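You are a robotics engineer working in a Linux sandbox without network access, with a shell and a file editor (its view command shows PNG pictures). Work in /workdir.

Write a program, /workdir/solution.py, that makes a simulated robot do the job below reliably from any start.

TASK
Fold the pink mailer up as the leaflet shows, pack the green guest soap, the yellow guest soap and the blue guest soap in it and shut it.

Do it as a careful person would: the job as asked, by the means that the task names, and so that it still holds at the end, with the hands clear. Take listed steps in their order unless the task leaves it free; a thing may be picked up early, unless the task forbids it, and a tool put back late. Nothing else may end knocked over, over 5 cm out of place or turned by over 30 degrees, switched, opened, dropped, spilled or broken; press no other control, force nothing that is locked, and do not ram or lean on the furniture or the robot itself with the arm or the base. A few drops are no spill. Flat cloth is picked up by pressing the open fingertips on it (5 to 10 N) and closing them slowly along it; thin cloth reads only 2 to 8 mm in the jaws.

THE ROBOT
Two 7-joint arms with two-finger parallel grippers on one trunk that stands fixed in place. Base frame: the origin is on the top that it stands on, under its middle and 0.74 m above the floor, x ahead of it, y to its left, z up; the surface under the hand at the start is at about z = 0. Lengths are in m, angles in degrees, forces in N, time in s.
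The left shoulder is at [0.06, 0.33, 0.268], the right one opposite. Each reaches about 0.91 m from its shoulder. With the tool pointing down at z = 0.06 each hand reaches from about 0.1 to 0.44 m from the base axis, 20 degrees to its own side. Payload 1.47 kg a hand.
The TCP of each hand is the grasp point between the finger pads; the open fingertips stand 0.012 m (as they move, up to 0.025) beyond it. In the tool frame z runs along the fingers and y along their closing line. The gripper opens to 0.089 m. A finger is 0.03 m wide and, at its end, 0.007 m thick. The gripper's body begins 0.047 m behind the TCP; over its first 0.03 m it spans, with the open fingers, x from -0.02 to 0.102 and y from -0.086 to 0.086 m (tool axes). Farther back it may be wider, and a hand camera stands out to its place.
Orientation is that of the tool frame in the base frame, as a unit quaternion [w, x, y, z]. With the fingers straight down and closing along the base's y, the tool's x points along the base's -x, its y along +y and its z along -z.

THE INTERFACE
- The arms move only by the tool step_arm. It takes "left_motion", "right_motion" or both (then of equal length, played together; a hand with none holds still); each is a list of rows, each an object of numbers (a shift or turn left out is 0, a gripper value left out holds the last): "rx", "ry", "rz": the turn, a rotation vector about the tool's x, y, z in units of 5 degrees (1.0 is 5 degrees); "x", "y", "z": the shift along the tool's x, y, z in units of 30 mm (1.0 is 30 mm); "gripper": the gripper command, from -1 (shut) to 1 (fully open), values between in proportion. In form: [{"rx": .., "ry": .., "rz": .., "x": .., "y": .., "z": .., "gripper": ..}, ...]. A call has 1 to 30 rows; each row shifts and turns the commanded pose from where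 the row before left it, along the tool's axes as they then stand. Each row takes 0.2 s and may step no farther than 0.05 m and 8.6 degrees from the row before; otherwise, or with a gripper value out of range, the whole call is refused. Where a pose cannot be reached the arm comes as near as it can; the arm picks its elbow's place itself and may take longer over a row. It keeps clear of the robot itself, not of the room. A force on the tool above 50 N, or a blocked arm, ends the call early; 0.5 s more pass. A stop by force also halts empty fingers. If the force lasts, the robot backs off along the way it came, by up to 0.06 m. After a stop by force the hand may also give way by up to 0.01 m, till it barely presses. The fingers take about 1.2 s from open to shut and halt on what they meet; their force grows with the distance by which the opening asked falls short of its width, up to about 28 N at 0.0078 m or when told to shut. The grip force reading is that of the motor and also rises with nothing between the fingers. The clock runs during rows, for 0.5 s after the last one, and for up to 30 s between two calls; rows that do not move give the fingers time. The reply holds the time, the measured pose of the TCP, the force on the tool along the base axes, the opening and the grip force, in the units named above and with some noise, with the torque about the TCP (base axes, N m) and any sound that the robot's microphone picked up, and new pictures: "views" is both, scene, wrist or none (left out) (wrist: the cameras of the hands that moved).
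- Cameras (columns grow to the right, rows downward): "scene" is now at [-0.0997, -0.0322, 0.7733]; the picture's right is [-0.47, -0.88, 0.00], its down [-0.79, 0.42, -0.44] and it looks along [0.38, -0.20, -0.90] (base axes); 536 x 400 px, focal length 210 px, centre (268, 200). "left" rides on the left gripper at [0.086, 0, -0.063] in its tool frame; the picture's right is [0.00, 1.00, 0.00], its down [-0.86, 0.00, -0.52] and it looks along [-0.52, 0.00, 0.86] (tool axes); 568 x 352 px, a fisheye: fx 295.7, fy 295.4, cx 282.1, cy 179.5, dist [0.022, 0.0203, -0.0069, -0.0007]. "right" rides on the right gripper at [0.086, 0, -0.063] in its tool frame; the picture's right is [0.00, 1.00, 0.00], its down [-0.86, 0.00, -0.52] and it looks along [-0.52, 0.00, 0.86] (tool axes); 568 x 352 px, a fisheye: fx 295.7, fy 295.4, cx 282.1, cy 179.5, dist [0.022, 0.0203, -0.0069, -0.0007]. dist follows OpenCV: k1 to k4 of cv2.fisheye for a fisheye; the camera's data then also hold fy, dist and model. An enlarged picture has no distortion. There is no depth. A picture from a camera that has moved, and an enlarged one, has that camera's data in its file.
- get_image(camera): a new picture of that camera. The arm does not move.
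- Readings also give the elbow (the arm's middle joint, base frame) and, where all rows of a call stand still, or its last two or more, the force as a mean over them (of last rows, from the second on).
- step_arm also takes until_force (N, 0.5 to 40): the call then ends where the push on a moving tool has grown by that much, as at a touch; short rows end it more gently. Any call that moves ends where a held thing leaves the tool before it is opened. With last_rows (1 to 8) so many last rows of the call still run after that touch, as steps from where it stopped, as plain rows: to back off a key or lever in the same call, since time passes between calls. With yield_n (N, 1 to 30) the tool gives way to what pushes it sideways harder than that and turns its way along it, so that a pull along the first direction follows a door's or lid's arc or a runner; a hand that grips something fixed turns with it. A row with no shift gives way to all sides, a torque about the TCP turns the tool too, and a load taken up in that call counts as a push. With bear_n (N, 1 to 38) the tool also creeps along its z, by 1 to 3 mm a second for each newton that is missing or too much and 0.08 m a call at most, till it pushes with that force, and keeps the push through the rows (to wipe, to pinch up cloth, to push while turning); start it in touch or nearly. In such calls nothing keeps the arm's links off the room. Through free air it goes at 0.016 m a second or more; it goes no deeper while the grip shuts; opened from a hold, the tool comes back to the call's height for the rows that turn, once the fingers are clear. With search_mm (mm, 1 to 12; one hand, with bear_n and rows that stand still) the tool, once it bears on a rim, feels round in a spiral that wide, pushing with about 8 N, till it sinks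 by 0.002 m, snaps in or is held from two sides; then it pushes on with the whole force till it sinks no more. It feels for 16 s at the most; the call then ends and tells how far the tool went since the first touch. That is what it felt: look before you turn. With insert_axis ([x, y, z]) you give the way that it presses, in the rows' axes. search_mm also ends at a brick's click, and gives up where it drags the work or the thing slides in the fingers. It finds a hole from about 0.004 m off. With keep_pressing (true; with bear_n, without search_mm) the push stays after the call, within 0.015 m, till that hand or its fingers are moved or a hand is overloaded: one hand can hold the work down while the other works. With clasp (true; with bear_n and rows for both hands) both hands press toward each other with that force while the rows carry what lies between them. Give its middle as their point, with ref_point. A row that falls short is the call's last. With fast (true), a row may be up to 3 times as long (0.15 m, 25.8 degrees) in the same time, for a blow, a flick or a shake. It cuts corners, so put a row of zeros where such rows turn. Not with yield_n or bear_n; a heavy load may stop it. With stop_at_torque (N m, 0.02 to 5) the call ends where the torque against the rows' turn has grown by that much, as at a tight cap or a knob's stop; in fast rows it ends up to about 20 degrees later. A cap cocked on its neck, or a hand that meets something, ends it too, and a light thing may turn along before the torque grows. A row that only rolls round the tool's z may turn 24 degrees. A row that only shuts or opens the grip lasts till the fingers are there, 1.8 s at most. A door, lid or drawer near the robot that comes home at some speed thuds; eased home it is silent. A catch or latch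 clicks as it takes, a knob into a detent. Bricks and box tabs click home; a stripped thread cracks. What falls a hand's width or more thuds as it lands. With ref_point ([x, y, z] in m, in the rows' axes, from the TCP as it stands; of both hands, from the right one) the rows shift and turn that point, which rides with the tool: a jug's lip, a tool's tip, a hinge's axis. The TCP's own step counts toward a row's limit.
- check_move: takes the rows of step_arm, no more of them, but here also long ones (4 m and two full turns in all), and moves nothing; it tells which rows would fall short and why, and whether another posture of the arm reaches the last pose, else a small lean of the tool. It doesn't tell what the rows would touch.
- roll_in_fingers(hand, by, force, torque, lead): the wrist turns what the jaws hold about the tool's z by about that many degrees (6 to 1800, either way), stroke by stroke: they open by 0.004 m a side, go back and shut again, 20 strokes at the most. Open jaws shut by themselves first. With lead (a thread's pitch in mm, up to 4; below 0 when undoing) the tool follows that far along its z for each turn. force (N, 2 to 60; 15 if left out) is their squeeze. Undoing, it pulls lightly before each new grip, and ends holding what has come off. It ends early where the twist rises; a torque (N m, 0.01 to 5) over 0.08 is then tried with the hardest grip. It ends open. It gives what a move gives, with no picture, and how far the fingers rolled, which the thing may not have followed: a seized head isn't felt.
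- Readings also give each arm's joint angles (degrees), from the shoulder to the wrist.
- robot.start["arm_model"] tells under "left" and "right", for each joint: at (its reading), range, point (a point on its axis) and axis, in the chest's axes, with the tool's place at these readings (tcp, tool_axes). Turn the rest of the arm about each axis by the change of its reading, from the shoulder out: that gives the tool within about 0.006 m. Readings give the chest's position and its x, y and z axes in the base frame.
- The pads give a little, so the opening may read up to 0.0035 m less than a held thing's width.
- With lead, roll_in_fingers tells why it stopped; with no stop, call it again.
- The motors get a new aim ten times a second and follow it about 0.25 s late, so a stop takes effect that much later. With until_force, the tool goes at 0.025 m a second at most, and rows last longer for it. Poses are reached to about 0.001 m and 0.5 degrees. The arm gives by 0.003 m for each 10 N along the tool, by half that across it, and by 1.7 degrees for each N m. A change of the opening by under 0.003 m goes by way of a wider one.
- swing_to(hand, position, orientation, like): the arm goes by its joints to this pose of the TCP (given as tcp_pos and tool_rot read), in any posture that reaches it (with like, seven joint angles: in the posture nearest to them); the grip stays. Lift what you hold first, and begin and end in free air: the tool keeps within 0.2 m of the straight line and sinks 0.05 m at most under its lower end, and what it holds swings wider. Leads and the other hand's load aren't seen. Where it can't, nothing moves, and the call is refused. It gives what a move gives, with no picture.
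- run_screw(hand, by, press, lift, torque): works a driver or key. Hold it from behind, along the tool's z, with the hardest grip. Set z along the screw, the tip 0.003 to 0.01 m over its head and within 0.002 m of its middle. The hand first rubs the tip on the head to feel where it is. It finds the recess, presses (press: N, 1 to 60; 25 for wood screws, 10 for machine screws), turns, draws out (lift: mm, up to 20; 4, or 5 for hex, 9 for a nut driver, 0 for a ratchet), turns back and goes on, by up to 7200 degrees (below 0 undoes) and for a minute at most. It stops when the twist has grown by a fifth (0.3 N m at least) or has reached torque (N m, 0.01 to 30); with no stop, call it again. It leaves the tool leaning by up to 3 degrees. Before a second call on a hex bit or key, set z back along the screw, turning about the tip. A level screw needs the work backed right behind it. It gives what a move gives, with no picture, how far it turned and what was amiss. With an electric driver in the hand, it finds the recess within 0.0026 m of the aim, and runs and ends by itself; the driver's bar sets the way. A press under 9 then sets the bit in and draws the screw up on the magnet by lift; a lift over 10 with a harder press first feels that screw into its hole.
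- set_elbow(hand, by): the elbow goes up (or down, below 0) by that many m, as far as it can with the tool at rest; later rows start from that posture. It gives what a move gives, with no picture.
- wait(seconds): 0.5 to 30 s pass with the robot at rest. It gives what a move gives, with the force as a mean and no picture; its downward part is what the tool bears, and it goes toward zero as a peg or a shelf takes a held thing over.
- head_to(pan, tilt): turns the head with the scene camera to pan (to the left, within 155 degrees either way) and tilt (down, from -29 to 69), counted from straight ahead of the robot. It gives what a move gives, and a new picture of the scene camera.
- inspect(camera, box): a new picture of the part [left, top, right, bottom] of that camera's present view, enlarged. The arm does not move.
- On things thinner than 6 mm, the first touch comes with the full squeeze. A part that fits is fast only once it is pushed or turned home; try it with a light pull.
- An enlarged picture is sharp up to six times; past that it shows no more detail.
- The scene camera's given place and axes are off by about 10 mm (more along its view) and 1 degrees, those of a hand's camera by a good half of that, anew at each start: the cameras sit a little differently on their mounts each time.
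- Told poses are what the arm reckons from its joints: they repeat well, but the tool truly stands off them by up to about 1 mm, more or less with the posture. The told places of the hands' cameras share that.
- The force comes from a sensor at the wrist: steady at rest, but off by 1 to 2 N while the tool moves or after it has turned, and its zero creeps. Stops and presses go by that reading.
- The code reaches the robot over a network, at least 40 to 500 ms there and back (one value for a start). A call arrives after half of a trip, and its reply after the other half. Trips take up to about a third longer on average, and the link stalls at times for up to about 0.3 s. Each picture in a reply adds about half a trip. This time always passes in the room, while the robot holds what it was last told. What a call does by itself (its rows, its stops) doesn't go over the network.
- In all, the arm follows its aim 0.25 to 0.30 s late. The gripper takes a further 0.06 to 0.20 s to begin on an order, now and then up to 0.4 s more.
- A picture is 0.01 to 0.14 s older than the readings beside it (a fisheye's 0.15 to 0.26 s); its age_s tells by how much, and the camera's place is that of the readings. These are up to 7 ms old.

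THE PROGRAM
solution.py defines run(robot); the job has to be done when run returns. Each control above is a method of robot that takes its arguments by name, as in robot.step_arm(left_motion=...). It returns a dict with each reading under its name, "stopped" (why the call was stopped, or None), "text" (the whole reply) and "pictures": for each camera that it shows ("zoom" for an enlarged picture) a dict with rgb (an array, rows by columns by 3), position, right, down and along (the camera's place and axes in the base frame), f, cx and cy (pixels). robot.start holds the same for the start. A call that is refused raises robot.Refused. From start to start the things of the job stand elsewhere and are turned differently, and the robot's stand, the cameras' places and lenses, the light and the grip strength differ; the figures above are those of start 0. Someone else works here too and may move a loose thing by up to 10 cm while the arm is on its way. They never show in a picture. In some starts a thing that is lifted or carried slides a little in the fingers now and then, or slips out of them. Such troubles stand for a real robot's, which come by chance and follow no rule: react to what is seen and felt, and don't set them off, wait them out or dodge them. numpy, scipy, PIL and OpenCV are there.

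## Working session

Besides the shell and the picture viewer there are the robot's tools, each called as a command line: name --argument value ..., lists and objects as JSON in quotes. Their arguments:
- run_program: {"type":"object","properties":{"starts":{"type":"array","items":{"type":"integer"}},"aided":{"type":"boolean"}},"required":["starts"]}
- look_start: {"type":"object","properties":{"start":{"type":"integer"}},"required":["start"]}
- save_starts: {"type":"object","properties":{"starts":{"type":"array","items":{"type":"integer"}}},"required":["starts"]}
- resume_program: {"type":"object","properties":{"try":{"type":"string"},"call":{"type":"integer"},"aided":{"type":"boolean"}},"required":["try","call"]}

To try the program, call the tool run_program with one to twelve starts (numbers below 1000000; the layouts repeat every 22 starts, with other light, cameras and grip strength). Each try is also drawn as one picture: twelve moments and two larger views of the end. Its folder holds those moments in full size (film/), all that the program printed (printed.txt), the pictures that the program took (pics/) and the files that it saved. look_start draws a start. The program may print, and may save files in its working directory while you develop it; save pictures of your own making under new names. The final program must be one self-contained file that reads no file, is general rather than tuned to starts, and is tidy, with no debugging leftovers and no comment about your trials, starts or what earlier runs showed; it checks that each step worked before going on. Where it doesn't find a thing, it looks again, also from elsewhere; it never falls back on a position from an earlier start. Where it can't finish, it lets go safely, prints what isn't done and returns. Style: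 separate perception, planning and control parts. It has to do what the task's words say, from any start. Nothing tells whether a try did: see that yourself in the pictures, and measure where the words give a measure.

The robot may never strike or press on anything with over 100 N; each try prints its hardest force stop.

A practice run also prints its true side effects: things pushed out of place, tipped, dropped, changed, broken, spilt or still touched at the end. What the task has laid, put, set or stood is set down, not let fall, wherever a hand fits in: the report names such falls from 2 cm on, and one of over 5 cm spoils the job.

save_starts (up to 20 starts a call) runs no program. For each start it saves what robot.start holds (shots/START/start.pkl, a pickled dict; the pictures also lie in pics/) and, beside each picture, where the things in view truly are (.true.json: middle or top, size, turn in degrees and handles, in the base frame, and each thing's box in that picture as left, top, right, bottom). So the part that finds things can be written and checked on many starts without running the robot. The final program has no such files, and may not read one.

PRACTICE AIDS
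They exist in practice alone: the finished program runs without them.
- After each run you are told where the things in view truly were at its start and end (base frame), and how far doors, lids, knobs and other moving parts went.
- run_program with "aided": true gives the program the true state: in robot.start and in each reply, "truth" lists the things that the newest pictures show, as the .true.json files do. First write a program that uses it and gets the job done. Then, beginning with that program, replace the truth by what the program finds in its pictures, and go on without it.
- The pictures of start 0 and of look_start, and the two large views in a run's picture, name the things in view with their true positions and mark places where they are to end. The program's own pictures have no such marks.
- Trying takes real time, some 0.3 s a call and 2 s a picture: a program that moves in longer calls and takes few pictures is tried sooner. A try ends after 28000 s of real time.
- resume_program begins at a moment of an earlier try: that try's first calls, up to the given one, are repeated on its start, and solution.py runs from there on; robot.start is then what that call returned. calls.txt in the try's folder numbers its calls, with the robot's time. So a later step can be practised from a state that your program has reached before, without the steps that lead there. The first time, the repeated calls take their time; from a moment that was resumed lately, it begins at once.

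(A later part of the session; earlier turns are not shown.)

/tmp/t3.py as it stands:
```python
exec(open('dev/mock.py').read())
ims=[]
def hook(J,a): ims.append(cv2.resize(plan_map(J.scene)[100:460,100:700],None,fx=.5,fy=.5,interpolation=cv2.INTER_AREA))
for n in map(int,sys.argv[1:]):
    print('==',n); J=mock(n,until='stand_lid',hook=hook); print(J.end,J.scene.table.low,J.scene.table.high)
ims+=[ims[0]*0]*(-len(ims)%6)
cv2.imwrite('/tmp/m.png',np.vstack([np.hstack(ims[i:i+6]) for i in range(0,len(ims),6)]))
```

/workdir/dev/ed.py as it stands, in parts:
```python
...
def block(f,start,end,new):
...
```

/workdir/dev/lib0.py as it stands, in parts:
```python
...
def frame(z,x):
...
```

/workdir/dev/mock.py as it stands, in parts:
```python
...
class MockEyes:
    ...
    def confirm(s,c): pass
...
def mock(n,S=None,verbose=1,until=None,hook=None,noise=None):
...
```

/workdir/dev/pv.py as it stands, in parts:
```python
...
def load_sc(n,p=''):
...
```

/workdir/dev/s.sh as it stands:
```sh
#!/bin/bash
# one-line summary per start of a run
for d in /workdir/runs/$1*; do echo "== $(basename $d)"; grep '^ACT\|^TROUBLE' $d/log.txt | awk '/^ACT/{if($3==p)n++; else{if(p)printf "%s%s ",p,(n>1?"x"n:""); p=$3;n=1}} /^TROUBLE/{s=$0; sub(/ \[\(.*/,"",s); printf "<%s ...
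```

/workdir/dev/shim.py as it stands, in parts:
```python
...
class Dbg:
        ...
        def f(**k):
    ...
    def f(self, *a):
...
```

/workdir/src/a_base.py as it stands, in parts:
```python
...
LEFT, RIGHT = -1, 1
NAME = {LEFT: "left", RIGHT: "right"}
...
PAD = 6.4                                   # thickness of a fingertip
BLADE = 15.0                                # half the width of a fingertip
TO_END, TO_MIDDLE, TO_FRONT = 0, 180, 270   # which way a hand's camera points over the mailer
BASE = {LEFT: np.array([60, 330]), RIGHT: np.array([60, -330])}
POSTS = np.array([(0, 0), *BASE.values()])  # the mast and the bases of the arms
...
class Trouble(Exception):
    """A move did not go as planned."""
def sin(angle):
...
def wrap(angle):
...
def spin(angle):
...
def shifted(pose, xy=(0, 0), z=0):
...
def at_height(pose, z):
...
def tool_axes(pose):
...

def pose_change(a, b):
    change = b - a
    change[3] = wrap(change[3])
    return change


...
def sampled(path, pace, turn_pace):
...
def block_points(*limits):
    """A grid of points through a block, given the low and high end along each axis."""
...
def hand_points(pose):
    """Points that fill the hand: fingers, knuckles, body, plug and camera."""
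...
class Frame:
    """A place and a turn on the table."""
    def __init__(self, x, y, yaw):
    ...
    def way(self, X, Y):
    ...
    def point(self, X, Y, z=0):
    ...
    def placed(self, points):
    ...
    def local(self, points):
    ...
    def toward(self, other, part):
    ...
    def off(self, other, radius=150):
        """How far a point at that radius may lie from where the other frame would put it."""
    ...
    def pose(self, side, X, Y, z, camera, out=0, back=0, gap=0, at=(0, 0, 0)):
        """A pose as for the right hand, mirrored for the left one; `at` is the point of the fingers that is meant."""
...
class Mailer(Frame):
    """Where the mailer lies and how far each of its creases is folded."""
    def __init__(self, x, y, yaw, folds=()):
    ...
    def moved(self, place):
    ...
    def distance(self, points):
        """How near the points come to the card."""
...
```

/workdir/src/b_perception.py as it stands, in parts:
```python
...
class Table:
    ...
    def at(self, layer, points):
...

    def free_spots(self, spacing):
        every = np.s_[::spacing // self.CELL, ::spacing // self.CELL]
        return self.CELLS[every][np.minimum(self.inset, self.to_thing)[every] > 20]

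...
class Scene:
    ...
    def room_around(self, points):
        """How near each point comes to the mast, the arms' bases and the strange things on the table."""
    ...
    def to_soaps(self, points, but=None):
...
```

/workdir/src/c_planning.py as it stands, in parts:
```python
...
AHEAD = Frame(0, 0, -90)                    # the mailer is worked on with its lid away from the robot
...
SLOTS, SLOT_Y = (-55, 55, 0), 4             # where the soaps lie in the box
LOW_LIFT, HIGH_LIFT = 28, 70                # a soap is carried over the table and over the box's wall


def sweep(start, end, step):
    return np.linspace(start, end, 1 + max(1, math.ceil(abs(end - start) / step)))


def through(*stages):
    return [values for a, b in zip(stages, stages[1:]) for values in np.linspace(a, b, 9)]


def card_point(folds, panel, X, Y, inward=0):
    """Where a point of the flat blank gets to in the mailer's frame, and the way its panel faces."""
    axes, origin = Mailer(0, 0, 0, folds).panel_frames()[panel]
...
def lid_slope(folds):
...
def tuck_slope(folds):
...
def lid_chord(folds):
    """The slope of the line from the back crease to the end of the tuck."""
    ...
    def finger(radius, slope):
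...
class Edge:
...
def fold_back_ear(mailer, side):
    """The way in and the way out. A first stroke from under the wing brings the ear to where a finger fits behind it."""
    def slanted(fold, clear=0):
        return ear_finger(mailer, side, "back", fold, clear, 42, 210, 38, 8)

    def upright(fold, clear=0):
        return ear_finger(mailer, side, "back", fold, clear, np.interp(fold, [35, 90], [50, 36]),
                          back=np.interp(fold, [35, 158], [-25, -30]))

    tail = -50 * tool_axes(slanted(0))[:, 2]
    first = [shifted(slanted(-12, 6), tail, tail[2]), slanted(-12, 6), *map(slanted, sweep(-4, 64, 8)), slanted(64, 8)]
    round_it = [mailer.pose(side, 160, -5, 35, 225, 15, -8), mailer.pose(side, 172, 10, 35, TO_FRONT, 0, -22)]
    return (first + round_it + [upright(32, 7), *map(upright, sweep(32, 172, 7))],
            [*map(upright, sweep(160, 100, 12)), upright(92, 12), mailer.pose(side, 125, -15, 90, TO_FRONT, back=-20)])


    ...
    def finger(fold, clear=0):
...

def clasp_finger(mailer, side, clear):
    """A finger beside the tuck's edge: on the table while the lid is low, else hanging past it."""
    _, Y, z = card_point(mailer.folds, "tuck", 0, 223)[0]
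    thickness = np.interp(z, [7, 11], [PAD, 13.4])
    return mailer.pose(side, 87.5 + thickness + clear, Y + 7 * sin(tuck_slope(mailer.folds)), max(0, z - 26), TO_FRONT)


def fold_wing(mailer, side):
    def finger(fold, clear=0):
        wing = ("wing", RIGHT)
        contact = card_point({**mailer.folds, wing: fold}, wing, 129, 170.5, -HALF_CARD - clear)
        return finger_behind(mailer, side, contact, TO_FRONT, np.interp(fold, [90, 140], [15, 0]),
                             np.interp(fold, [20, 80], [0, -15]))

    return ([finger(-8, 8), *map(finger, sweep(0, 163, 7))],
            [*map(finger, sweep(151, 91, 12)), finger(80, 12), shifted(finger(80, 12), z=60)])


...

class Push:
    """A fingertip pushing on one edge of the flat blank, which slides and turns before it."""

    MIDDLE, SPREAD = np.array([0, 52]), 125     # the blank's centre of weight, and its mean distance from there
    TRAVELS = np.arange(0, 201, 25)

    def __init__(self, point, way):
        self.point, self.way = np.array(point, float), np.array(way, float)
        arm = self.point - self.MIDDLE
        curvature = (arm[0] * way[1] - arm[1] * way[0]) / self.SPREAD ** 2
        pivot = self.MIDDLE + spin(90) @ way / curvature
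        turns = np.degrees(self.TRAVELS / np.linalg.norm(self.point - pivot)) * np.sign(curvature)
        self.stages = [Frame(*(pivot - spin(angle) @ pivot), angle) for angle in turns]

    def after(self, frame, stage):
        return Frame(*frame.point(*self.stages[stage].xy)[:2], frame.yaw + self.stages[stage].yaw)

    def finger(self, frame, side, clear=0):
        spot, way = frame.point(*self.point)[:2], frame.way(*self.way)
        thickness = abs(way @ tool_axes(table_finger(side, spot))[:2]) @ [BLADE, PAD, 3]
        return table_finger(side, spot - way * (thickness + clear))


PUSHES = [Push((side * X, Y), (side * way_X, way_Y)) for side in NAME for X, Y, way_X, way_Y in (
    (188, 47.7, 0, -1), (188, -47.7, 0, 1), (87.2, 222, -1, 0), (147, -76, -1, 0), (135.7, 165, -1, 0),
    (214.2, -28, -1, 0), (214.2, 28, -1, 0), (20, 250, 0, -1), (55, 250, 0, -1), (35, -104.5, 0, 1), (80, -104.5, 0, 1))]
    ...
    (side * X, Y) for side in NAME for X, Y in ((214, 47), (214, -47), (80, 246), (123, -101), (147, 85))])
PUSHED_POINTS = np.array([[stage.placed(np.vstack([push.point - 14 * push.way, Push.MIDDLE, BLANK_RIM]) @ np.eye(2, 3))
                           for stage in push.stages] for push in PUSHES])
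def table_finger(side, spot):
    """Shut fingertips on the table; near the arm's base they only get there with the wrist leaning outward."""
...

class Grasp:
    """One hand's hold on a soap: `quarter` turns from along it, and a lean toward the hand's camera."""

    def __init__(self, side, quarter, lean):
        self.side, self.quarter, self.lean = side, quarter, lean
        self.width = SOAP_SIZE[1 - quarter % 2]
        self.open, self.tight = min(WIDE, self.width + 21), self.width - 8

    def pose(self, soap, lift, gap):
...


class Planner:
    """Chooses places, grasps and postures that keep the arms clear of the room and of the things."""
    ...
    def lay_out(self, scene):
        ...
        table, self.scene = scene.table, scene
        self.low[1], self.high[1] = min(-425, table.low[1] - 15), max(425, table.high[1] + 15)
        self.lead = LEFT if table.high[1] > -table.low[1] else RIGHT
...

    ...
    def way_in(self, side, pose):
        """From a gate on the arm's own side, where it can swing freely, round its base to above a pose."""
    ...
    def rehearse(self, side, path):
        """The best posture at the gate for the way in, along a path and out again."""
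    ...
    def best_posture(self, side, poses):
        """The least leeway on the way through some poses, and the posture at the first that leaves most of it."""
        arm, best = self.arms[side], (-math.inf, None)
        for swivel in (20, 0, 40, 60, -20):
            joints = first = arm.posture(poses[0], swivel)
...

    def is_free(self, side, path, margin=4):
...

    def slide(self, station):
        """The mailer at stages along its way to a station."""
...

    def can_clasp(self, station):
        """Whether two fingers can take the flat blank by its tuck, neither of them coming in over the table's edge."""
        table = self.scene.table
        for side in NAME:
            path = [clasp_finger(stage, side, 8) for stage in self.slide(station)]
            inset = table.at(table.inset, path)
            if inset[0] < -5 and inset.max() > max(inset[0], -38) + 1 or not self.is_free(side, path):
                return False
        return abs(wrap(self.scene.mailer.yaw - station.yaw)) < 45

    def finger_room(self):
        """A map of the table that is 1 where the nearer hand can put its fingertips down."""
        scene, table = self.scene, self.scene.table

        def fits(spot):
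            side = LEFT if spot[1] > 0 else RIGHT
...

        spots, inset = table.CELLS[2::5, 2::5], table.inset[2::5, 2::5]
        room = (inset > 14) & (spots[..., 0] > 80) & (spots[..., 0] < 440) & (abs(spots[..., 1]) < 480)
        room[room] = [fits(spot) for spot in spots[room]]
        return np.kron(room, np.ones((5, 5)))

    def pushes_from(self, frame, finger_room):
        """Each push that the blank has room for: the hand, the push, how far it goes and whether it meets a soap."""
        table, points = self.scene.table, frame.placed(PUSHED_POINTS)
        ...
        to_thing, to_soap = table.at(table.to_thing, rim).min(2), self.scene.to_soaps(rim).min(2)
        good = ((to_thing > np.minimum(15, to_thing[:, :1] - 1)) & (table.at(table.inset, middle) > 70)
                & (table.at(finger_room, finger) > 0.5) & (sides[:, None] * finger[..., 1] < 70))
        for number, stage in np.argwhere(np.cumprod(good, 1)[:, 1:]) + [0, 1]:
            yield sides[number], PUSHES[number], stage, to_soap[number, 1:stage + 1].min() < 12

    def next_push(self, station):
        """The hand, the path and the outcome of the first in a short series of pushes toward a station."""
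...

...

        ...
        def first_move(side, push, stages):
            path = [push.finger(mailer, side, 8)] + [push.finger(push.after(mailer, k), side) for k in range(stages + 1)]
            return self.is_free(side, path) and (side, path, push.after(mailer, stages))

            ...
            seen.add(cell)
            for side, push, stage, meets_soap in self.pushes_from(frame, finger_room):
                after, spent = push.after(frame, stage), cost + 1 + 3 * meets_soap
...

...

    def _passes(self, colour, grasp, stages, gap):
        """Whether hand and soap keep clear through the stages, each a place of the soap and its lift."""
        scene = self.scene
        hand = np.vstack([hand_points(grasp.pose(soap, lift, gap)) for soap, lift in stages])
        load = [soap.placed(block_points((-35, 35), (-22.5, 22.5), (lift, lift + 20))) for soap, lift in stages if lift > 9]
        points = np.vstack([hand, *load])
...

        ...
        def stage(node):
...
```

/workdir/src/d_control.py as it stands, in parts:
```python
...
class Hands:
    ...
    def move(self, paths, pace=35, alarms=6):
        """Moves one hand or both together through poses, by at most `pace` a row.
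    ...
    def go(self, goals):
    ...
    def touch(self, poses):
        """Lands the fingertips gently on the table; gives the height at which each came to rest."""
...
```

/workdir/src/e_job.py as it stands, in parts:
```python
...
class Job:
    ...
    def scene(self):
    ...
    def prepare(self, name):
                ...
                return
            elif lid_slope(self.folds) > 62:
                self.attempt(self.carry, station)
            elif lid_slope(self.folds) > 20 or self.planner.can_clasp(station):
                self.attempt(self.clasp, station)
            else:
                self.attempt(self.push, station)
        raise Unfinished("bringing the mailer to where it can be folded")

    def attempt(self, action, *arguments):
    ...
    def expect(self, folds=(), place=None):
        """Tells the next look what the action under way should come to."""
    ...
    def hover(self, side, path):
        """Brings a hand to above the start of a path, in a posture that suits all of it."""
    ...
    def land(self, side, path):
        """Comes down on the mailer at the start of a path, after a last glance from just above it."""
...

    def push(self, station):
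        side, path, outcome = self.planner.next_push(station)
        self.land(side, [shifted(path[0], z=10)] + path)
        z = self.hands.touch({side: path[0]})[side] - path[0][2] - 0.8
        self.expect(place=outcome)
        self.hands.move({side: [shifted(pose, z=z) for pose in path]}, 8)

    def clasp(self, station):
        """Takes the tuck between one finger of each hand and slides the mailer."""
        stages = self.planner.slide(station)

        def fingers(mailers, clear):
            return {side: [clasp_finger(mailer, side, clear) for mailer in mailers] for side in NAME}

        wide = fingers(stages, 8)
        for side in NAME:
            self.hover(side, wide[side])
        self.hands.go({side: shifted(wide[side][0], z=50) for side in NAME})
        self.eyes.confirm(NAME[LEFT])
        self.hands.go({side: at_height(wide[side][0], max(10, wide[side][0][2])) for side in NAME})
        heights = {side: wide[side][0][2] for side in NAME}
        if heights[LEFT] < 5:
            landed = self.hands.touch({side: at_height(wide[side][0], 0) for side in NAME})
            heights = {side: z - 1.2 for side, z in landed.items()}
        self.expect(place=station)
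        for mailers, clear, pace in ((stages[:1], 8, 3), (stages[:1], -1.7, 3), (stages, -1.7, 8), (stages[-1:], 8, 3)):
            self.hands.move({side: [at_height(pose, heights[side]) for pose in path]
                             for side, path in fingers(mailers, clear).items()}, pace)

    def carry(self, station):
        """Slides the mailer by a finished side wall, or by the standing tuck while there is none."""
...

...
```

View /tmp/m.png

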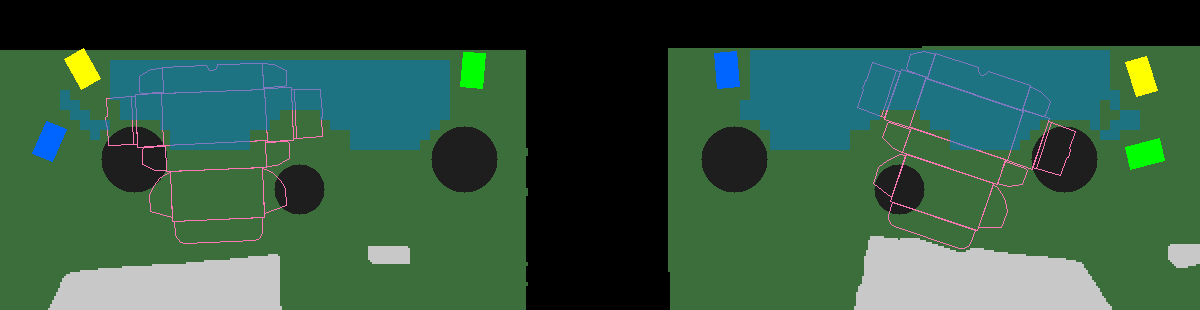

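```bash
cd /workdir && python3 - <<'E'
import sys; sys.path.insert(0,'dev'); from ed import *
sub('c','''        spots, inset = table.CELLS[2::5, 2::5], table.inset[2::5, 2::5]
        room = (inset > 14) & (spots[..., 0] > 80) & (spots[..., 0] < 440) & (abs(spots[..., 1]) < 480)
''','''        spots = scene.table.CELLS[2::5, 2::5]
        room = (spots[..., 0] > 80) & (spots[..., 0] < 460) & (abs(spots[..., 1]) < 480)
''')
sub('c','''        scene, table = self.scene, self.scene.table

        def fits''','''        scene = self.scene

        def fits''')
sub('c','''(sides[:, None] * finger[..., 1] < 70))''','''(sides[:, None] * finger[..., 1] > -70) & table.spares_edge(finger))''')
sub('c','''            inset = table.at(table.inset, path)
            if inset[0] < -5 and inset.max() > max(inset[0], -38) + 1 or not self.is_free(side, path):
''','''            if not (self.scene.table.spares_edge(path).all() and self.is_free(side, path)):
''')
sub('c','''        """Whether two fingers can take the flat blank by its tuck, neither of them coming in over the table's edge."""
        table = self.scene.table
''','''        """Whether two fingers can take the flat blank by its tuck and slide it to a station."""
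''')
sub('b','''    def free_spots(''','''    def spares_edge(self, paths):
        """For each point of a fingertip's paths, whether it got there without coming in against the table's edge."""
        inset = self.at(self.inset, paths)
        least = np.minimum.accumulate(inset, -1)
        return (least > 0) | (inset < np.maximum(least, -42) + 1)

    def free_spots(''')
E
python3 /tmp/t3.py 3 5 | cut -c1-110
```

```text
== 3
survey     (145,171,92) 0s m291/-335 Sl117/-335 Sr140/-9 Sl310 Sr151 Sl151 Sr250 Sl303 Sr338
push: there is no room to turn the blank
idle push [-376. -456.] [280. 856.]
== 5
survey     (142,-133,71) 0s m277/-355 Sl277/-8 Sr403/-355 Sl310 Sr151 Sl151 Sr250 Sl303 Sr338
push: there is no room to turn the blank
idle push [-367.95 -855.95] [282.16 459.25]
```

```bash
cd /workdir && cat > /tmp/t8.py <<'E'
exec(open('dev/mock.py').read())
for n in (3,5):
    S,P=load_sc(n,'p'); f=P.pushes_from; L=[]
    def g(frame,R): L.append((*frame.point(0,52)[:2],frame.yaw)); return f(frame,R)
    P.pushes_from=g; isf=P.is_free
    def h(s,path):
        r=isf(s,path)
        if not r:
            pts=np.vstack([hand_points(p) for p in sampled(P.way_in(s,path[0])+path,40,20)]); print('  not free',s,path[0][:2].round(),path[-1][:2].round(),round(S.room_around(pts).min()),round(S.to_soaps(pts).min()),np.round(P.rehearse(s,path)[0]))
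        return r
    P.is_free=h; t=time.time()
    try: P.next_push(P.stations['flat'])
    except Trouble as e: print(e)
    L=np.array(L); print(n,len(L),round(time.time()-t))
    for lo in range(-120,300,30):
        k=L[(L[:,2]>=lo)&(L[:,2]<lo+30)]
        if len(k): print('  ',lo,len(k),k.min(0)[:2].round(),k.max(0)[:2].round())
E
python3 /tmp/t8.py
```

```text
there is no room to turn the blank
3 16 2
   60 2 [ 79. 170.] [ 80. 184.]
   90 14 [ 73. 169.] [ 93. 245.]
  not free -1 [134.  68.] [301. -61.] 12 216 -5.0
  not free -1 [134.  68.] [288. -40.] 12 216 -5.0
  not free -1 [134.  68.] [272. -19.] 12 216 -5.0
  not free -1 [134.  68.] [253.   0.] 12 216 -5.0
  not free -1 [134.  68.] [234.  18.] 12 216 -5.0
  not free -1 [134.  68.] [212.  33.] 12 216 -5.0
  not free -1 [134.  68.] [189.  46.] 12 216 -5.0
  not free -1 [134.  68.] [166.  57.] 12 216 -5.0
there is no room to turn the blank
5 1 3
   60 1 [  92. -117.] [  92. -117.]
```

```bash
cd /workdir && python3 - <<'E'
import sys; sys.path.insert(0,'dev'); from ed import *
sub('c','np.minimum(15, to_thing[:, :1] - 1)','np.minimum(2, to_thing[:, :1] - 3)')
sub('c','to_soap[number, 1:stage + 1].min() < 12','np.minimum(to_thing, to_soap)[number, 1:stage + 1].min() < 15')
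sub('c','whether it meets a soap','whether it may brush a thing')
s=open('src/c_planning.py').read().replace('meets_soap','brushes').replace('table.low[1] - 15','table.low[1] - 25').replace('table.high[1] + 15','table.high[1] + 25').replace('(20, 0, 40, 60, -20)','(20, 0, 40, 30, 55, -20)'); open('src/c_planning.py','w').write(s)
E
python3 /tmp/t8.py
```

```text
there is no room to turn the blank
3 30 3
   60 4 [ 65. 170.] [ 80. 208.]
   90 24 [ 62. 169.] [ 93. 279.]
   120 2 [ 58. 262.] [ 65. 274.]
there is no room to turn the blank
5 80 2
   -30 26 [ 108. -397.] [ 150. -210.]
   0 28 [  91. -236.] [ 150. -155.]
   30 21 [  81. -233.] [ 134. -127.]
   60 5 [  88. -132.] [ 106. -117.]
```

```bash
cd /workdir && cat > /tmp/t9.py <<'E'
exec(open('dev/mock.py').read())
S,P=load_sc(3,'p')
for x in range(320,-60,-20):
    r=''
    for y in range(480,-481,-15):
        s=LEFT if y>0 else RIGHT; p=table_finger(s,np.array([x,y+.01])); pts=hand_points(p)
        r+='#' if S.room_around(pts).min()<12 else 'w' if P.best_posture(s,[p])[0]<8 else 's' if S.to_soaps(pts).min()<12 else '.' if P.is_free(s,[p]) else '?'
    print('%4d'%x,r)
E
python3 /tmp/t9.py
```

```text
 320 .............................................................wwww
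 300 ..sss........................................................wwww
 280 ssssss..............................................sssssss.wwwww
 260 sssssss.............................................sssssss.wwwww
 240 sssssss.............................................ssssssswwwwww
 220 ssssssss............................................ssssssswwwwww
 200 .sssssss............................................ssssssswwwwww
 180 ..ssssss??????.....................................?sssssswwwwwww
 160 .....ssss???????.................................????sssswwwwwwww
 140 sss???ss?###??????..........#########..........??????###?wwwwwwww
 120 ssss???#######????..........#########????......????#######wwwwwww
 100 ssssss#########????.......#############?????..????#########wwwwww
  80 sssss###########???.......#############??????????###########wwwww
  60 sssss###########???.....#################????????###########wwwww
  40 ss???###########??#####.#################?#####??###########wwwww
  20 ..????#########???#####.#################?#####???#########wwwwww
   0 ...????#######????.....###################?????????#######wwwwwww
 -20 ...??????###??????......#################??????#####?###?wwwwwwww
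 -40 ...#############.........###############????########??#??wwwwwwww
```

```bash
cd /workdir && python3 - <<'E'
import sys; sys.path.insert(0,'dev'); from ed import *
block('c','    def __init__(self, point, way):','        pivot = self.MIDDLE','''    def __init__(self, point, inward, slant):
        self.point, self.inward, way = np.array(point, float), np.array(inward, float), spin(slant) @ inward
        arm = self.point - self.MIDDLE
        curvature = (arm[0] * way[1] - arm[1] * way[0]) / self.SPREAD ** 2
''')
block('c','''        spot, way = frame.point(*self.point)''','''    (188, 47.7''','''        spot, inward = frame.point(*self.point)[:2], frame.way(*self.inward)
        thickness = abs(inward @ tool_axes(table_finger(side, spot))[:2]) @ [BLADE, PAD, 3]
        return table_finger(side, spot - inward * (thickness + clear))


PUSHES = [Push((side * X, Y), (side * in_X, in_Y), slant) for side in NAME for slant in (0, -14, 14) for X, Y, in_X, in_Y in (
''')
sub('c','14 * push.way','18 * push.inward')
sub('c','''            return self.is_free(side, path) and (side, path,''','''            path = [drawn_back(path[0], 150), *path, drawn_back(path[-1], 150)]
            return self.is_free(side, path) and (side, path,''')
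sub('a','''def pose_change(''','''def drawn_back(pose, distance):
    return pose - np.append(tool_axes(pose)[:, 2] * distance, np.zeros(4))


def pose_change(''')
sub('c','''    tail = -50 * tool_axes(slanted(0))[:, 2]
    first = [shifted(slanted(-12, 6), tail, tail[2]),''','''    first = [drawn_back(slanted(-12, 6), 50),''')
block('e','    def push(self, station):','    def clasp(','''    def push(self, station):
        """Shoves the flat blank with one hand's fingertips, which slide on the table."""
        side, (entry, *path, leaving), outcome = self.planner.next_push(station)
        self.land(side, [entry, *path, leaving])
        self.hands.go({side: shifted(path[0], z=10)})
        z = self.hands.touch({side: path[0]})[side] - path[0][2] - 0.8
        self.expect(place=outcome)
        self.hands.move({side: [shifted(pose, z=z) for pose in path]}, 8)
        self.hands.move({side: leaving})

''')
sub('c','''            path = [push.finger(mailer, side, 8)] + [push.finger(push.after(mailer, k), side) for k in range(stages + 1)]
''','''            frames = [push.after(mailer, stage) for stage in range(stages + 1)]
            path = [push.finger(mailer, side, 8), *(push.finger(frame, side) for frame in frames), push.finger(frames[-1], side, 8)]
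''')
sub('c','(side, path, push.after(mailer, stages))','(side, path, frames[-1])')
E
python3 /tmp/t8.py
```

```text
there is no room to turn the blank
3 66 4
   60 7 [ 65. 166.] [ 80. 208.]
   90 35 [ 59. 169.] [ 96. 297.]
   120 24 [ 49. 221.] [109. 323.]
there is no room to turn the blank
5 306 6
   -60 19 [ 127. -344.] [ 200. -255.]
   -30 123 [  83. -412.] [ 192. -189.]
   0 110 [  51. -411.] [ 181. -143.]
   30 49 [  58. -256.] [ 142. -122.]
   60 5 [  89. -134.] [ 108. -117.]
```

```bash
cd /workdir && cat > /tmp/t10.py <<'E'
exec(open('dev/mock.py').read())
def solve(S,P,R):
    st=P.stations['flat']; goal=np.minimum(st.point(*Push.MIDDLE),[S.table.high[0]-110,1e9,0]); c=itertools.count()
    left=lambda f:max(0,abs(wrap(f.yaw-st.yaw))-12)/22+max(0,np.linalg.norm(f.point(*Push.MIDDLE)-goal)-45)/45
    q=[(0,0,0,S.mailer,[])]; seen=set()
    while q and len(seen)<1500:
        _,_,cost,f,pl=heapq.heappop(q); cell=(*(f.xy//20),f.yaw//8)
        if cell in seen: continue
        if not left(f): return len(seen),pl
        seen.add(cell)
        for s,p,k,b in P.pushes_from(f,R):
            a=p.after(f,k); heapq.heappush(q,(cost+1+3*b+left(a),next(c),cost+1+3*b,a,pl+[(p,f,a)]))
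    return len(seen),[]
if __name__=='__main__':
  for n in (3,5):
    S,P=load_sc(n,'p'); S.soaps={}; k,pl=solve(S,P,P.finger_room()); print(n,k)
    for p,f,a in pl: print('  ',p.point,f.point(*p.point)[:2].round(),a.point(*p.point)[:2].round(),'->',a.point(0,52)[:2].round(),round(a.yaw))
E
python3 /tmp/t10.py
```

```text
3 67
5 309
```

```bash
cd /workdir && python3 - <<'E'
import sys; sys.path.insert(0,'dev'); from ed import *
block('c','class Push:','class Grasp:','')
block('c','def clasp_finger(','def fold_wing(','''def tuck_finger(side, mailer, clear):
    """A finger that hangs past the edge of the raised tuck."""
    _, Y, z = card_point(mailer.folds, "tuck", 0, 223)[0]
    thickness = np.interp(z, [7, 11], [PAD, 13.4])
    return mailer.pose(side, 87.5 + thickness + clear, Y + 7 * sin(tuck_slope(mailer.folds)), max(0, z - 26), TO_FRONT)


def edge_finger(spot, camera, lean, mailer, clear):
    """A finger on the table, flat against the blank's edge and leaning along it."""
    edge = Frame(*mailer.point(*spot[:2])[:2], mailer.yaw + spot[2])
    return edge.pose(RIGHT, -PAD - clear, -12 * np.sign(lean), BLADE * abs(sin(lean)), camera, back=lean)


def slide(mailer, start, goal):
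    """The mailer at stages along its way from one place to another."""
    stages = 5 + int(abs(wrap(goal.yaw - start.yaw)) / 6)
    return [mailer.moved(start.toward(goal, part)) for part in np.linspace(0, 1, stages)]


''')
sub('c','''over the box's wall

''','''over the box's wall
LEANS = (0, 12, -12, 24, -24)

# Spots on opposite edges where a finger of the left hand and one of the right can take the flat blank between them:
# X, Y and the bearing of the push.
CLASPS = ([((-X, Y, 0), (X, Y, 180)) for X, Y in ((87.5, 223), (135.7, 165), (147, 77), (147, -77))]
          + [((front, -104.5, 90), (end, 250, 270)) for front, end in ((80, 55), (-30, 55), (30, -55), (-80, -55))])
CLASPS = np.array(CLASPS + [spots[::-1] for spots in CLASPS])
BLANK_MIDDLE = np.array([0, 52])
BLANK_CORNERS = np.array([(side * X, Y, 0) for side in NAME for X, Y in (
    (50, -104), (123, -101), (147, -88), (214, -47), (217, 0), (214, 47), (147, 88), (136, 182), (82, 244), (30, 250))])

''')
block('c','    def slide(self, station):','    def _passes(','''    def turning_places(self):
        """Places in the middle of the table by way of which the flat blank can be turned round."""
        x = min(self.scene.table.high[0] - 75, 250)
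        return [Frame(*([x - back, y] - spin(yaw) @ BLANK_MIDDLE), yaw)
                for back in (0, 40, 80) for y in (0, -70, 70) for yaw in range(0, 360, 10)]

    def likely_clasps(self, start, goal):
        """The clasps that, by a rough test, have room all the way from one place to another."""
        scene, table = self.scene, self.scene.table
        stages = [start.toward(goal, part) for part in np.linspace(0, 1, 7)]
        corners = np.array([stage.placed(BLANK_CORNERS) for stage in stages])
        room = np.minimum(table.at(table.to_thing, corners), scene.to_soaps(corners)).min(1)
        if room.min() < min(10, room[0] - 1):
            return []
        tips = np.stack([stage.placed(CLASPS * [1, 1, 0]) for stage in stages], 2)
        arms = tips[..., :2] - POSTS[1:, None]
        reach, across = np.linalg.norm(arms, axis=-1), (tips[:, 0] - tips[:, 1])[:, None]
        apart = (arms[..., 0] * across[..., 1] - arms[..., 1] * across[..., 0]) / reach
        beyond = (arms * across[..., :2]).sum(-1) / reach * [[-1], [1]]
        good = ((reach > 135) & (reach < 580) & (arms[..., 0] > 0.15 * reach) & (np.maximum(apart, beyond) > 110)
                & (scene.room_around(tips + [0, 0, 80]) > 30) & table.spares_edge(tips))
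        return CLASPS[good.all((1, 2))]

    def clasping_finger(self, side, spot, stages):
        """A finger that can stay at a spot on the blank's edge through those stages, or None."""
        for lean, camera in itertools.product(LEANS, (90 * side, -90 * side)):
            finger = functools.partial(edge_finger, spot, camera, lean)
            path = [finger(stage, 8) for stage in stages]
            wrists = np.array([drawn_back(pose, 300)[:2] for pose in path])
            if (np.linalg.norm(wrists - BASE[side], axis=1).min() > 240 and self.scene.table.spares_edge(path).all()
                    and self.is_free(side, [drawn_back(path[0], 150), *path, drawn_back(path[-1], 150)])):
                return finger
        return None

    def next_slide(self, station):
        """The stages and the two fingers of the first in the shortest series of slides to a station."""
        mailer, count = self.scene.mailer, itertools.count()
        if lid_chord(mailer.folds) > 8:
            return slide(mailer, mailer, station), {side: functools.partial(tuck_finger, side) for side in NAME}

        def slides_from(start, cost, first):
            for goal in unreached:
                if abs(wrap(goal.yaw - start.yaw)) < 85:
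                    left = (goal is not station) * (0.5 + goal.off(station, 400) / 400)
                    heapq.heappush(queue, (cost + left, next(count), cost + 1, start, goal, first))

        queue, unreached = [], [station, *self.turning_places()]
        slides_from(mailer, 0, None)
        while queue:
            *_, cost, start, goal, first = heapq.heappop(queue)
            for spots in self.likely_clasps(start, goal) if goal in unreached else ():
                stages = slide(mailer, start, goal)
                fingers = {side: self.clasping_finger(side, spot, stages) for side, spot in zip(NAME, spots)}
                if all(fingers.values()):
                    if goal is station:
                        return first or (stages, fingers)
                    unreached.remove(goal)
                    slides_from(goal, cost, first or (stages, fingers))
                    break
        raise Trouble("there is no room to slide the blank")

    def in_the_way(self, soap, margin=25):
        """Whether a soap lies where the unfolded mailer will be or pass."""
        mailer, points = self.scene.mailer, soap.placed(block_points((-35, 35), (-22.5, 22.5), (0, 0)))
        places = [self.stations[name] for name in ("lid", "front", LEFT, RIGHT)]
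        if abs(wrap(mailer.yaw - AHEAD.yaw)) > 85:
            places += self.turning_places()[:36:2]
        if lid_slope(mailer.folds) < 30:
            places += slide(mailer, mailer, self.stations["flat"])
        return Mailer(0, 0, 0).distance(np.vstack([place.local(points) for place in places])).min() < margin

''')
sub('e','''            elif lid_slope(self.folds) > 62:
                self.attempt(self.carry, station)
            elif lid_slope(self.folds) > 20 or self.planner.can_clasp(station):
                self.attempt(self.clasp, station)
            else:
                self.attempt(self.push, station)
''','''            else:
                self.attempt(self.carry if lid_slope(self.folds) > 62 else self.clasp, station)
''')
block('e','    def push(self, station):','    def carry(','''    def clasp(self, station):
        """Takes the blank between one finger of each hand and slides it toward a station."""
        hands, (stages, fingers) = self.hands, self.planner.next_slide(station)
        starts, ends = ({side: finger(stages[k], 8) for side, finger in fingers.items()} for k in (0, -1))
        for side in sorted(NAME, key=lambda side: starts[side][0] + side * starts[side][1]):
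            path = [fingers[side](stage, 8) for stage in stages]
            self.hover(side, [drawn_back(path[0], 150), *path, drawn_back(path[-1], 150)])
        hands.go({side: [drawn_back(pose, 150), drawn_back(pose, 50)] for side, pose in starts.items()})
        self.eyes.confirm(NAME[LEFT])
        hands.go({side: shifted(pose, z=10) for side, pose in starts.items()})
        heights = {side: pose[2] for side, pose in starts.items()}
        if max(heights.values()) < 7:
            heights = {side: z - 1.2 for side, z in hands.touch(starts).items()}
        self.expect(place=stages[-1])
        for mailers, clear, pace in ((stages[:1], 8, 3), (stages[:1], -1.7, 3), (stages, -1.7, 8), (stages[-1:], 8, 3)):
            hands.move({side: [at_height(finger(mailer, clear), heights[side]) for mailer in mailers]
                        for side, finger in fingers.items()}, pace)
        hands.move({side: drawn_back(pose, 150) for side, pose in ends.items()})

''')
sub('e','self.planner.slide(station)','slide(self.mailer, self.mailer, station)')
E
time python3 /tmp/t3.py 3 5 12 9 16| grep -v "^survey" | cut -c1-110
```

```text
== 3
clasp: there is no room to slide the blank
idle clasp [-376. -456.] [280. 856.]
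== 5
clasp: there is no room to slide the blank
idle clasp [-367.95 -855.95] [282.16 459.25]
== 12
clasp      (121,-18,-70) 3s Sl379 m461 Sr485 m181/-2 Sl409 Sr376
clasp      (100,10,-90) 0s Sl377 m304 Sr273 m84 Sl391 Sr375
raise_lid  (100,10,-90) 0s Sl379 m271 Sr334 m81 Sl340 Sr340
clasp      (190,100,-90) 0s Sl380 m276 Sr244 m98 Sl387 Sr373
until [ -32. -412.] [628. 904.]
== 9
park_one   (111,151,-95) 1s Sr380 m210 Sr379
clasp      (46,10,-90) 0s Sl379 m390 Sr356 m84 Sl389 Sr375
raise_lid  (46,10,-90) 0s Sl379 m258 Sr335 m81 Sl337 Sr337
clasp      (168,100,-90) 0s Sl380 m278 Sr252 m98 Sl375 Sr373
until [ -28. -508.] [624. 808.]
== 16
park_one   (144,-46,-87) 1s Sl314 m286/4 Sl326
park_one   (144,-46,-87) 1s Sl314 m288 Sl288
park_one   (144,-46,-87) 1s Sr315 m304/5 Sr352
clasp      (100,-10,-90) 0s Sr374 m298 Sl264 m84 Sl396 Sr374
raise_lid  (100,-10,-90) 0s Sr379 m271 Sl334 m81 Sl374 Sr380
clasp      (190,-100,-90) 0s Sr380 m276 Sl244 m98 Sl400 Sr380
until [ -36. -708.] [628. 608.]
real	1m36.041s
user	1m36.015s
sys	0m0.152s
```

```bash
cd /workdir && cat > /tmp/t8.py <<'E'
exec(open('dev/mock.py').read())
from collections import Counter
for n in map(int,sys.argv[1:]):
    S,P=load_sc(n,'p'); f=P.clasping_finger; C=Counter(); OK=[]; last=[None]
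    def g(side,spot,stages):
        r=f(side,spot,stages)
        if not r:
            why_=[]
            for lean,camera in itertools.product(LEANS,(90,-90)):
                path=[edge_finger(spot,camera,lean,st,8) for st in stages]; w=min(np.linalg.norm(drawn_back(p,300)[:2]-BASE[side]) for p in path)
                if w<240: why_.append((0,'wrist')); continue
                if not S.table.spares_edge(path).all(): why_.append((1,'edge')); continue
                path=[drawn_back(path[0],150),*path,drawn_back(path[-1],150)]; pts=np.vstack([hand_points(p) for p in sampled(P.way_in(side,path[0])+path,40,20)])
                why_.append((2,'room') if S.room_around(pts).min()<4 else (3,'soap') if S.to_soaps(pts).min()<4 else (4,'lee'))
            C[(round(stages[0].yaw),side,*spot[:2].tolist(),max(why_)[1])]+=1
        if side==RIGHT and r and last[0]: OK.append((round(stages[0].yaw),*stages[-1].point(0,52)[:2].round().astype(int).tolist(),round(stages[-1].yaw)))
        last[0]=r; return r
    P.clasping_finger=g; t=time.time()
    try: P.next_slide(P.stations['flat'])
    except Trouble as e: print(e)
    print(n,round(time.time()-t),len(OK),sorted(OK,key=lambda o:o[3])[:5],sorted(OK,key=lambda o:o[3])[-5:]); print(C.most_common(8))
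E
python3 /tmp/t8.py 3 & python3 /tmp/t8.py 5; wait
```

```text
there is no room to slide the blank
5 0 0 [] []
[]
there is no room to slide the blank
3 89 60 [(50, 205, 70, 40), (92, 205, 70, 50), (92, 165, 70, 60), (92, 165, 0, 60), (92, 205, 70, 60)] [(92, 205, -70, 130), (130, 205, -70, 140), (130, 165, -70, 150), (130, 205, -70, 150), (130, 205, -70, 160)]
[((70, 1, -147.0, -77.0, 'wrist'), 106), ((80, 1, -147.0, -77.0, 'wrist'), 92), ((110, -1, 147.0, -77.0, 'wrist'), 91), ((100, -1, 147.0, -77.0, 'wrist'), 80), ((60, 1, -147.0, -77.0, 'wrist'), 58), ((100, 1, -147.0, -77.0, 'wrist'), 55), ((90, 1, -147.0, -77.0, 'wrist'), 55), ((120, -1, 147.0, -77.0, 'wrist'), 49)]
```

```bash
cd /workdir && python3 - <<'E'
import sys; sys.path.insert(0,'dev'); from ed import *
sub('c','LEANS = (0, 12, -12, 24, -24)\n','')
sub('c','(reach > 135)','(reach > 105)')
sub('c',' > 30) & table.spares_edge(tips))',' > 30))')
block('c','    def clasping_finger(','    def next_slide(','''    def leans(self, side, spot, stages):
        """The leans at which a finger at that spot keeps its wrist off the arm's base and spares the table's edge."""
        for lean in (0, 12, -12, 22, -22, 32, -32):
            path = [edge_finger(spot, 90, lean, stage, 8) for stage in stages]
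            if (all(np.linalg.norm(drawn_back(pose, 300)[:2] - BASE[side]) > 240 for pose in path)
                    and self.scene.table.spares_edge(path)):
                yield lean

    def clasping_fingers(self, spots, stages):
        """A finger of each hand that can stay at its spot on the blank's edge through those stages, or None."""
        leans, fingers = [list(self.leans(side, spot, stages)) for side, spot in zip(NAME, spots)], {}
        for side, spot, choice in zip(NAME, spots, leans if all(leans) else ()):
            for lean, camera in itertools.product(choice, (90 * side, -90 * side)):
                fingers[side] = functools.partial(edge_finger, spot, camera, lean)
                if self.is_free(side, finger_path(fingers[side], stages)):
                    break
            else:
                return None
        return fingers or None

''')
sub('c','''                fingers = {side: self.clasping_finger(side, spot, stages) for side, spot in zip(NAME, spots)}
                if all(fingers.values()):''','''                fingers = self.clasping_fingers(spots, stages)
                if fingers:''')
sub('c','''def slide(mailer''','''def finger_path(finger, stages):
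    path = [finger(stage, 8) for stage in stages]
    return [drawn_back(path[0], 150), *path, drawn_back(path[-1], 150)]


def slide(mailer''')
sub('e','''            path = [fingers[side](stage, 8) for stage in stages]
            self.hover(side, [drawn_back(path[0], 150), *path, drawn_back(path[-1], 150)])
''','''            self.hover(side, finger_path(fingers[side], stages))
''')
sub('e','''        if max(heights.values()) < 7:
            heights = {side: z - 1.2 for side, z in hands.touch(starts).items()}''','''        if max(heights.values()) < 9:
            heights = {side: max(z, heights[side] - 0.6) - 1.2 for side, z in hands.touch(starts).items()}''')
block('b','    def spares_edge(','    def free_spots(','''    def spares_edge(self, path):
        """Whether fingertips on that path never catch on the table's far edge; leaning outward, they ride up on it."""
        inset = self.at(self.inset, path)
        least, (outward, sideways) = np.minimum.accumulate(inset), np.array(path)[:, 4:6].T
        return ((least > 0) | (inset < np.maximum(least, -42) + 1) | (outward > 0.5 * abs(sideways) + 0.1)).all()

''')
E
sed -i 's/^if __name__/def show(J,a): pass\nif __name__/' dev/mock.py
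cat > /tmp/t3.py <<'E'
exec(open('dev/mock.py').read())
ns=Planner.next_slide
def f(P,st):
    r=ns(P,st); print('      ',[(*np.round(g.args[0]).tolist(),*g.args[1:],g(r[0][0],0)[:2].round().tolist(),g(r[0][-1],0)[:2].round().tolist()) for g in r[1].values() if len(g.args)>1].__repr__().replace('.0','')); return r
Planner.next_slide=f
for n in map(int,sys.argv[1:]):
    print('==',n); J=mock(n,until='raise_lid'); print(J.end)
E
(python3 /tmp/t3.py 3 >/tmp/o3 & python3 /tmp/t3.py 5 12 >/tmp/o5; wait); cat /tmp/o3 /tmp/o5 | grep -v "^survey" | cut -c1-130
```

```text
== 3
       [(147, -77, 180, 90, 22, [204, 327], [196, 123]), (-147, -77, 0, -90, 0, [229, 21], [402, -105])]
clasp      (245,-37,130) 8s Sl380 m418 Sr421 m203/-145 Sl434 Sr369/-145
       [(147, -77, 180, 90, -12, [214, 138], [109, 115]), (-147, -77, 0, 90, 0, [402, -105], [393, -1])]
clasp      (223,-21,160) 1s Sl380 m280 Sr254 m144 Sl352 Sr352
       [(-80, -104, 90, -90, 32, [325, 60], [152, 98]), (-55, 250, 270, -90, -32, [175, -277], [369, -199])]
clasp      (172,-30,-140) 1s Sr380 m423 Sl446 m264 Sl404 Sr380
       [(-88, 223, 0, 90, 0, [387, -141], [328, 104]), (88, 223, 180, 90, -22, [235, -252], [316, -84])]
clasp      (105,10,-90) 0s Sr377 m414 Sl431 m84 Sl429 Sr377
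until
== 5
       [(147, -77, 180, -90, 0, [263, -12], [236, 118]), (-147, -77, 0, -90, -32, [154, -299], [330, -174])]
clasp      (216,-52,110) 6s Sr380 m421 Sl435 m204 Sl407 Sr380
       [(147, -77, 180, 90, -12, [247, 122], [111, 115]), (-147, -77, 0, 90, 0, [341, -170], [395, -1])]
clasp      (225,-21,160) 1s Sl380 m283 Sr260 m137/-0 Sl345 Sr345
       [(-80, -104, 90, -90, 32, [327, 60], [155, 98]), (-55, 250, 270, -90, -32, [178, -277], [371, -199])]
clasp      (174,-30,-140) 1s Sr380 m423 Sl447 m264 Sl404 Sr380
       [(-88, 223, 0, 90, 0, [389, -141], [330, 84]), (88, 223, 180, 90, -22, [237, -252], [318, -104])]
clasp      (107,-10,-90) 1s Sr377 m414 Sl432 m84 Sl431 Sr377
until
== 12
       [(-136, 165, 0, 90, 22, [213, 352], [245, 227]), (136, 165, 180, 90, 22, [381, 121], [318, -48])]
clasp      (119,61,-80) 5s Sl380 m417 Sr422 m181/2 Sl411 Sr374
       [(-88, 223, 0, -90, 0, [322, 192], [323, 104]), (88, 223, 180, 90, 0, [355, 7], [323, -84])]
clasp      (100,10,-90) 1s Sl374 m353 Sr321 m84 Sl392 Sr374
until
```

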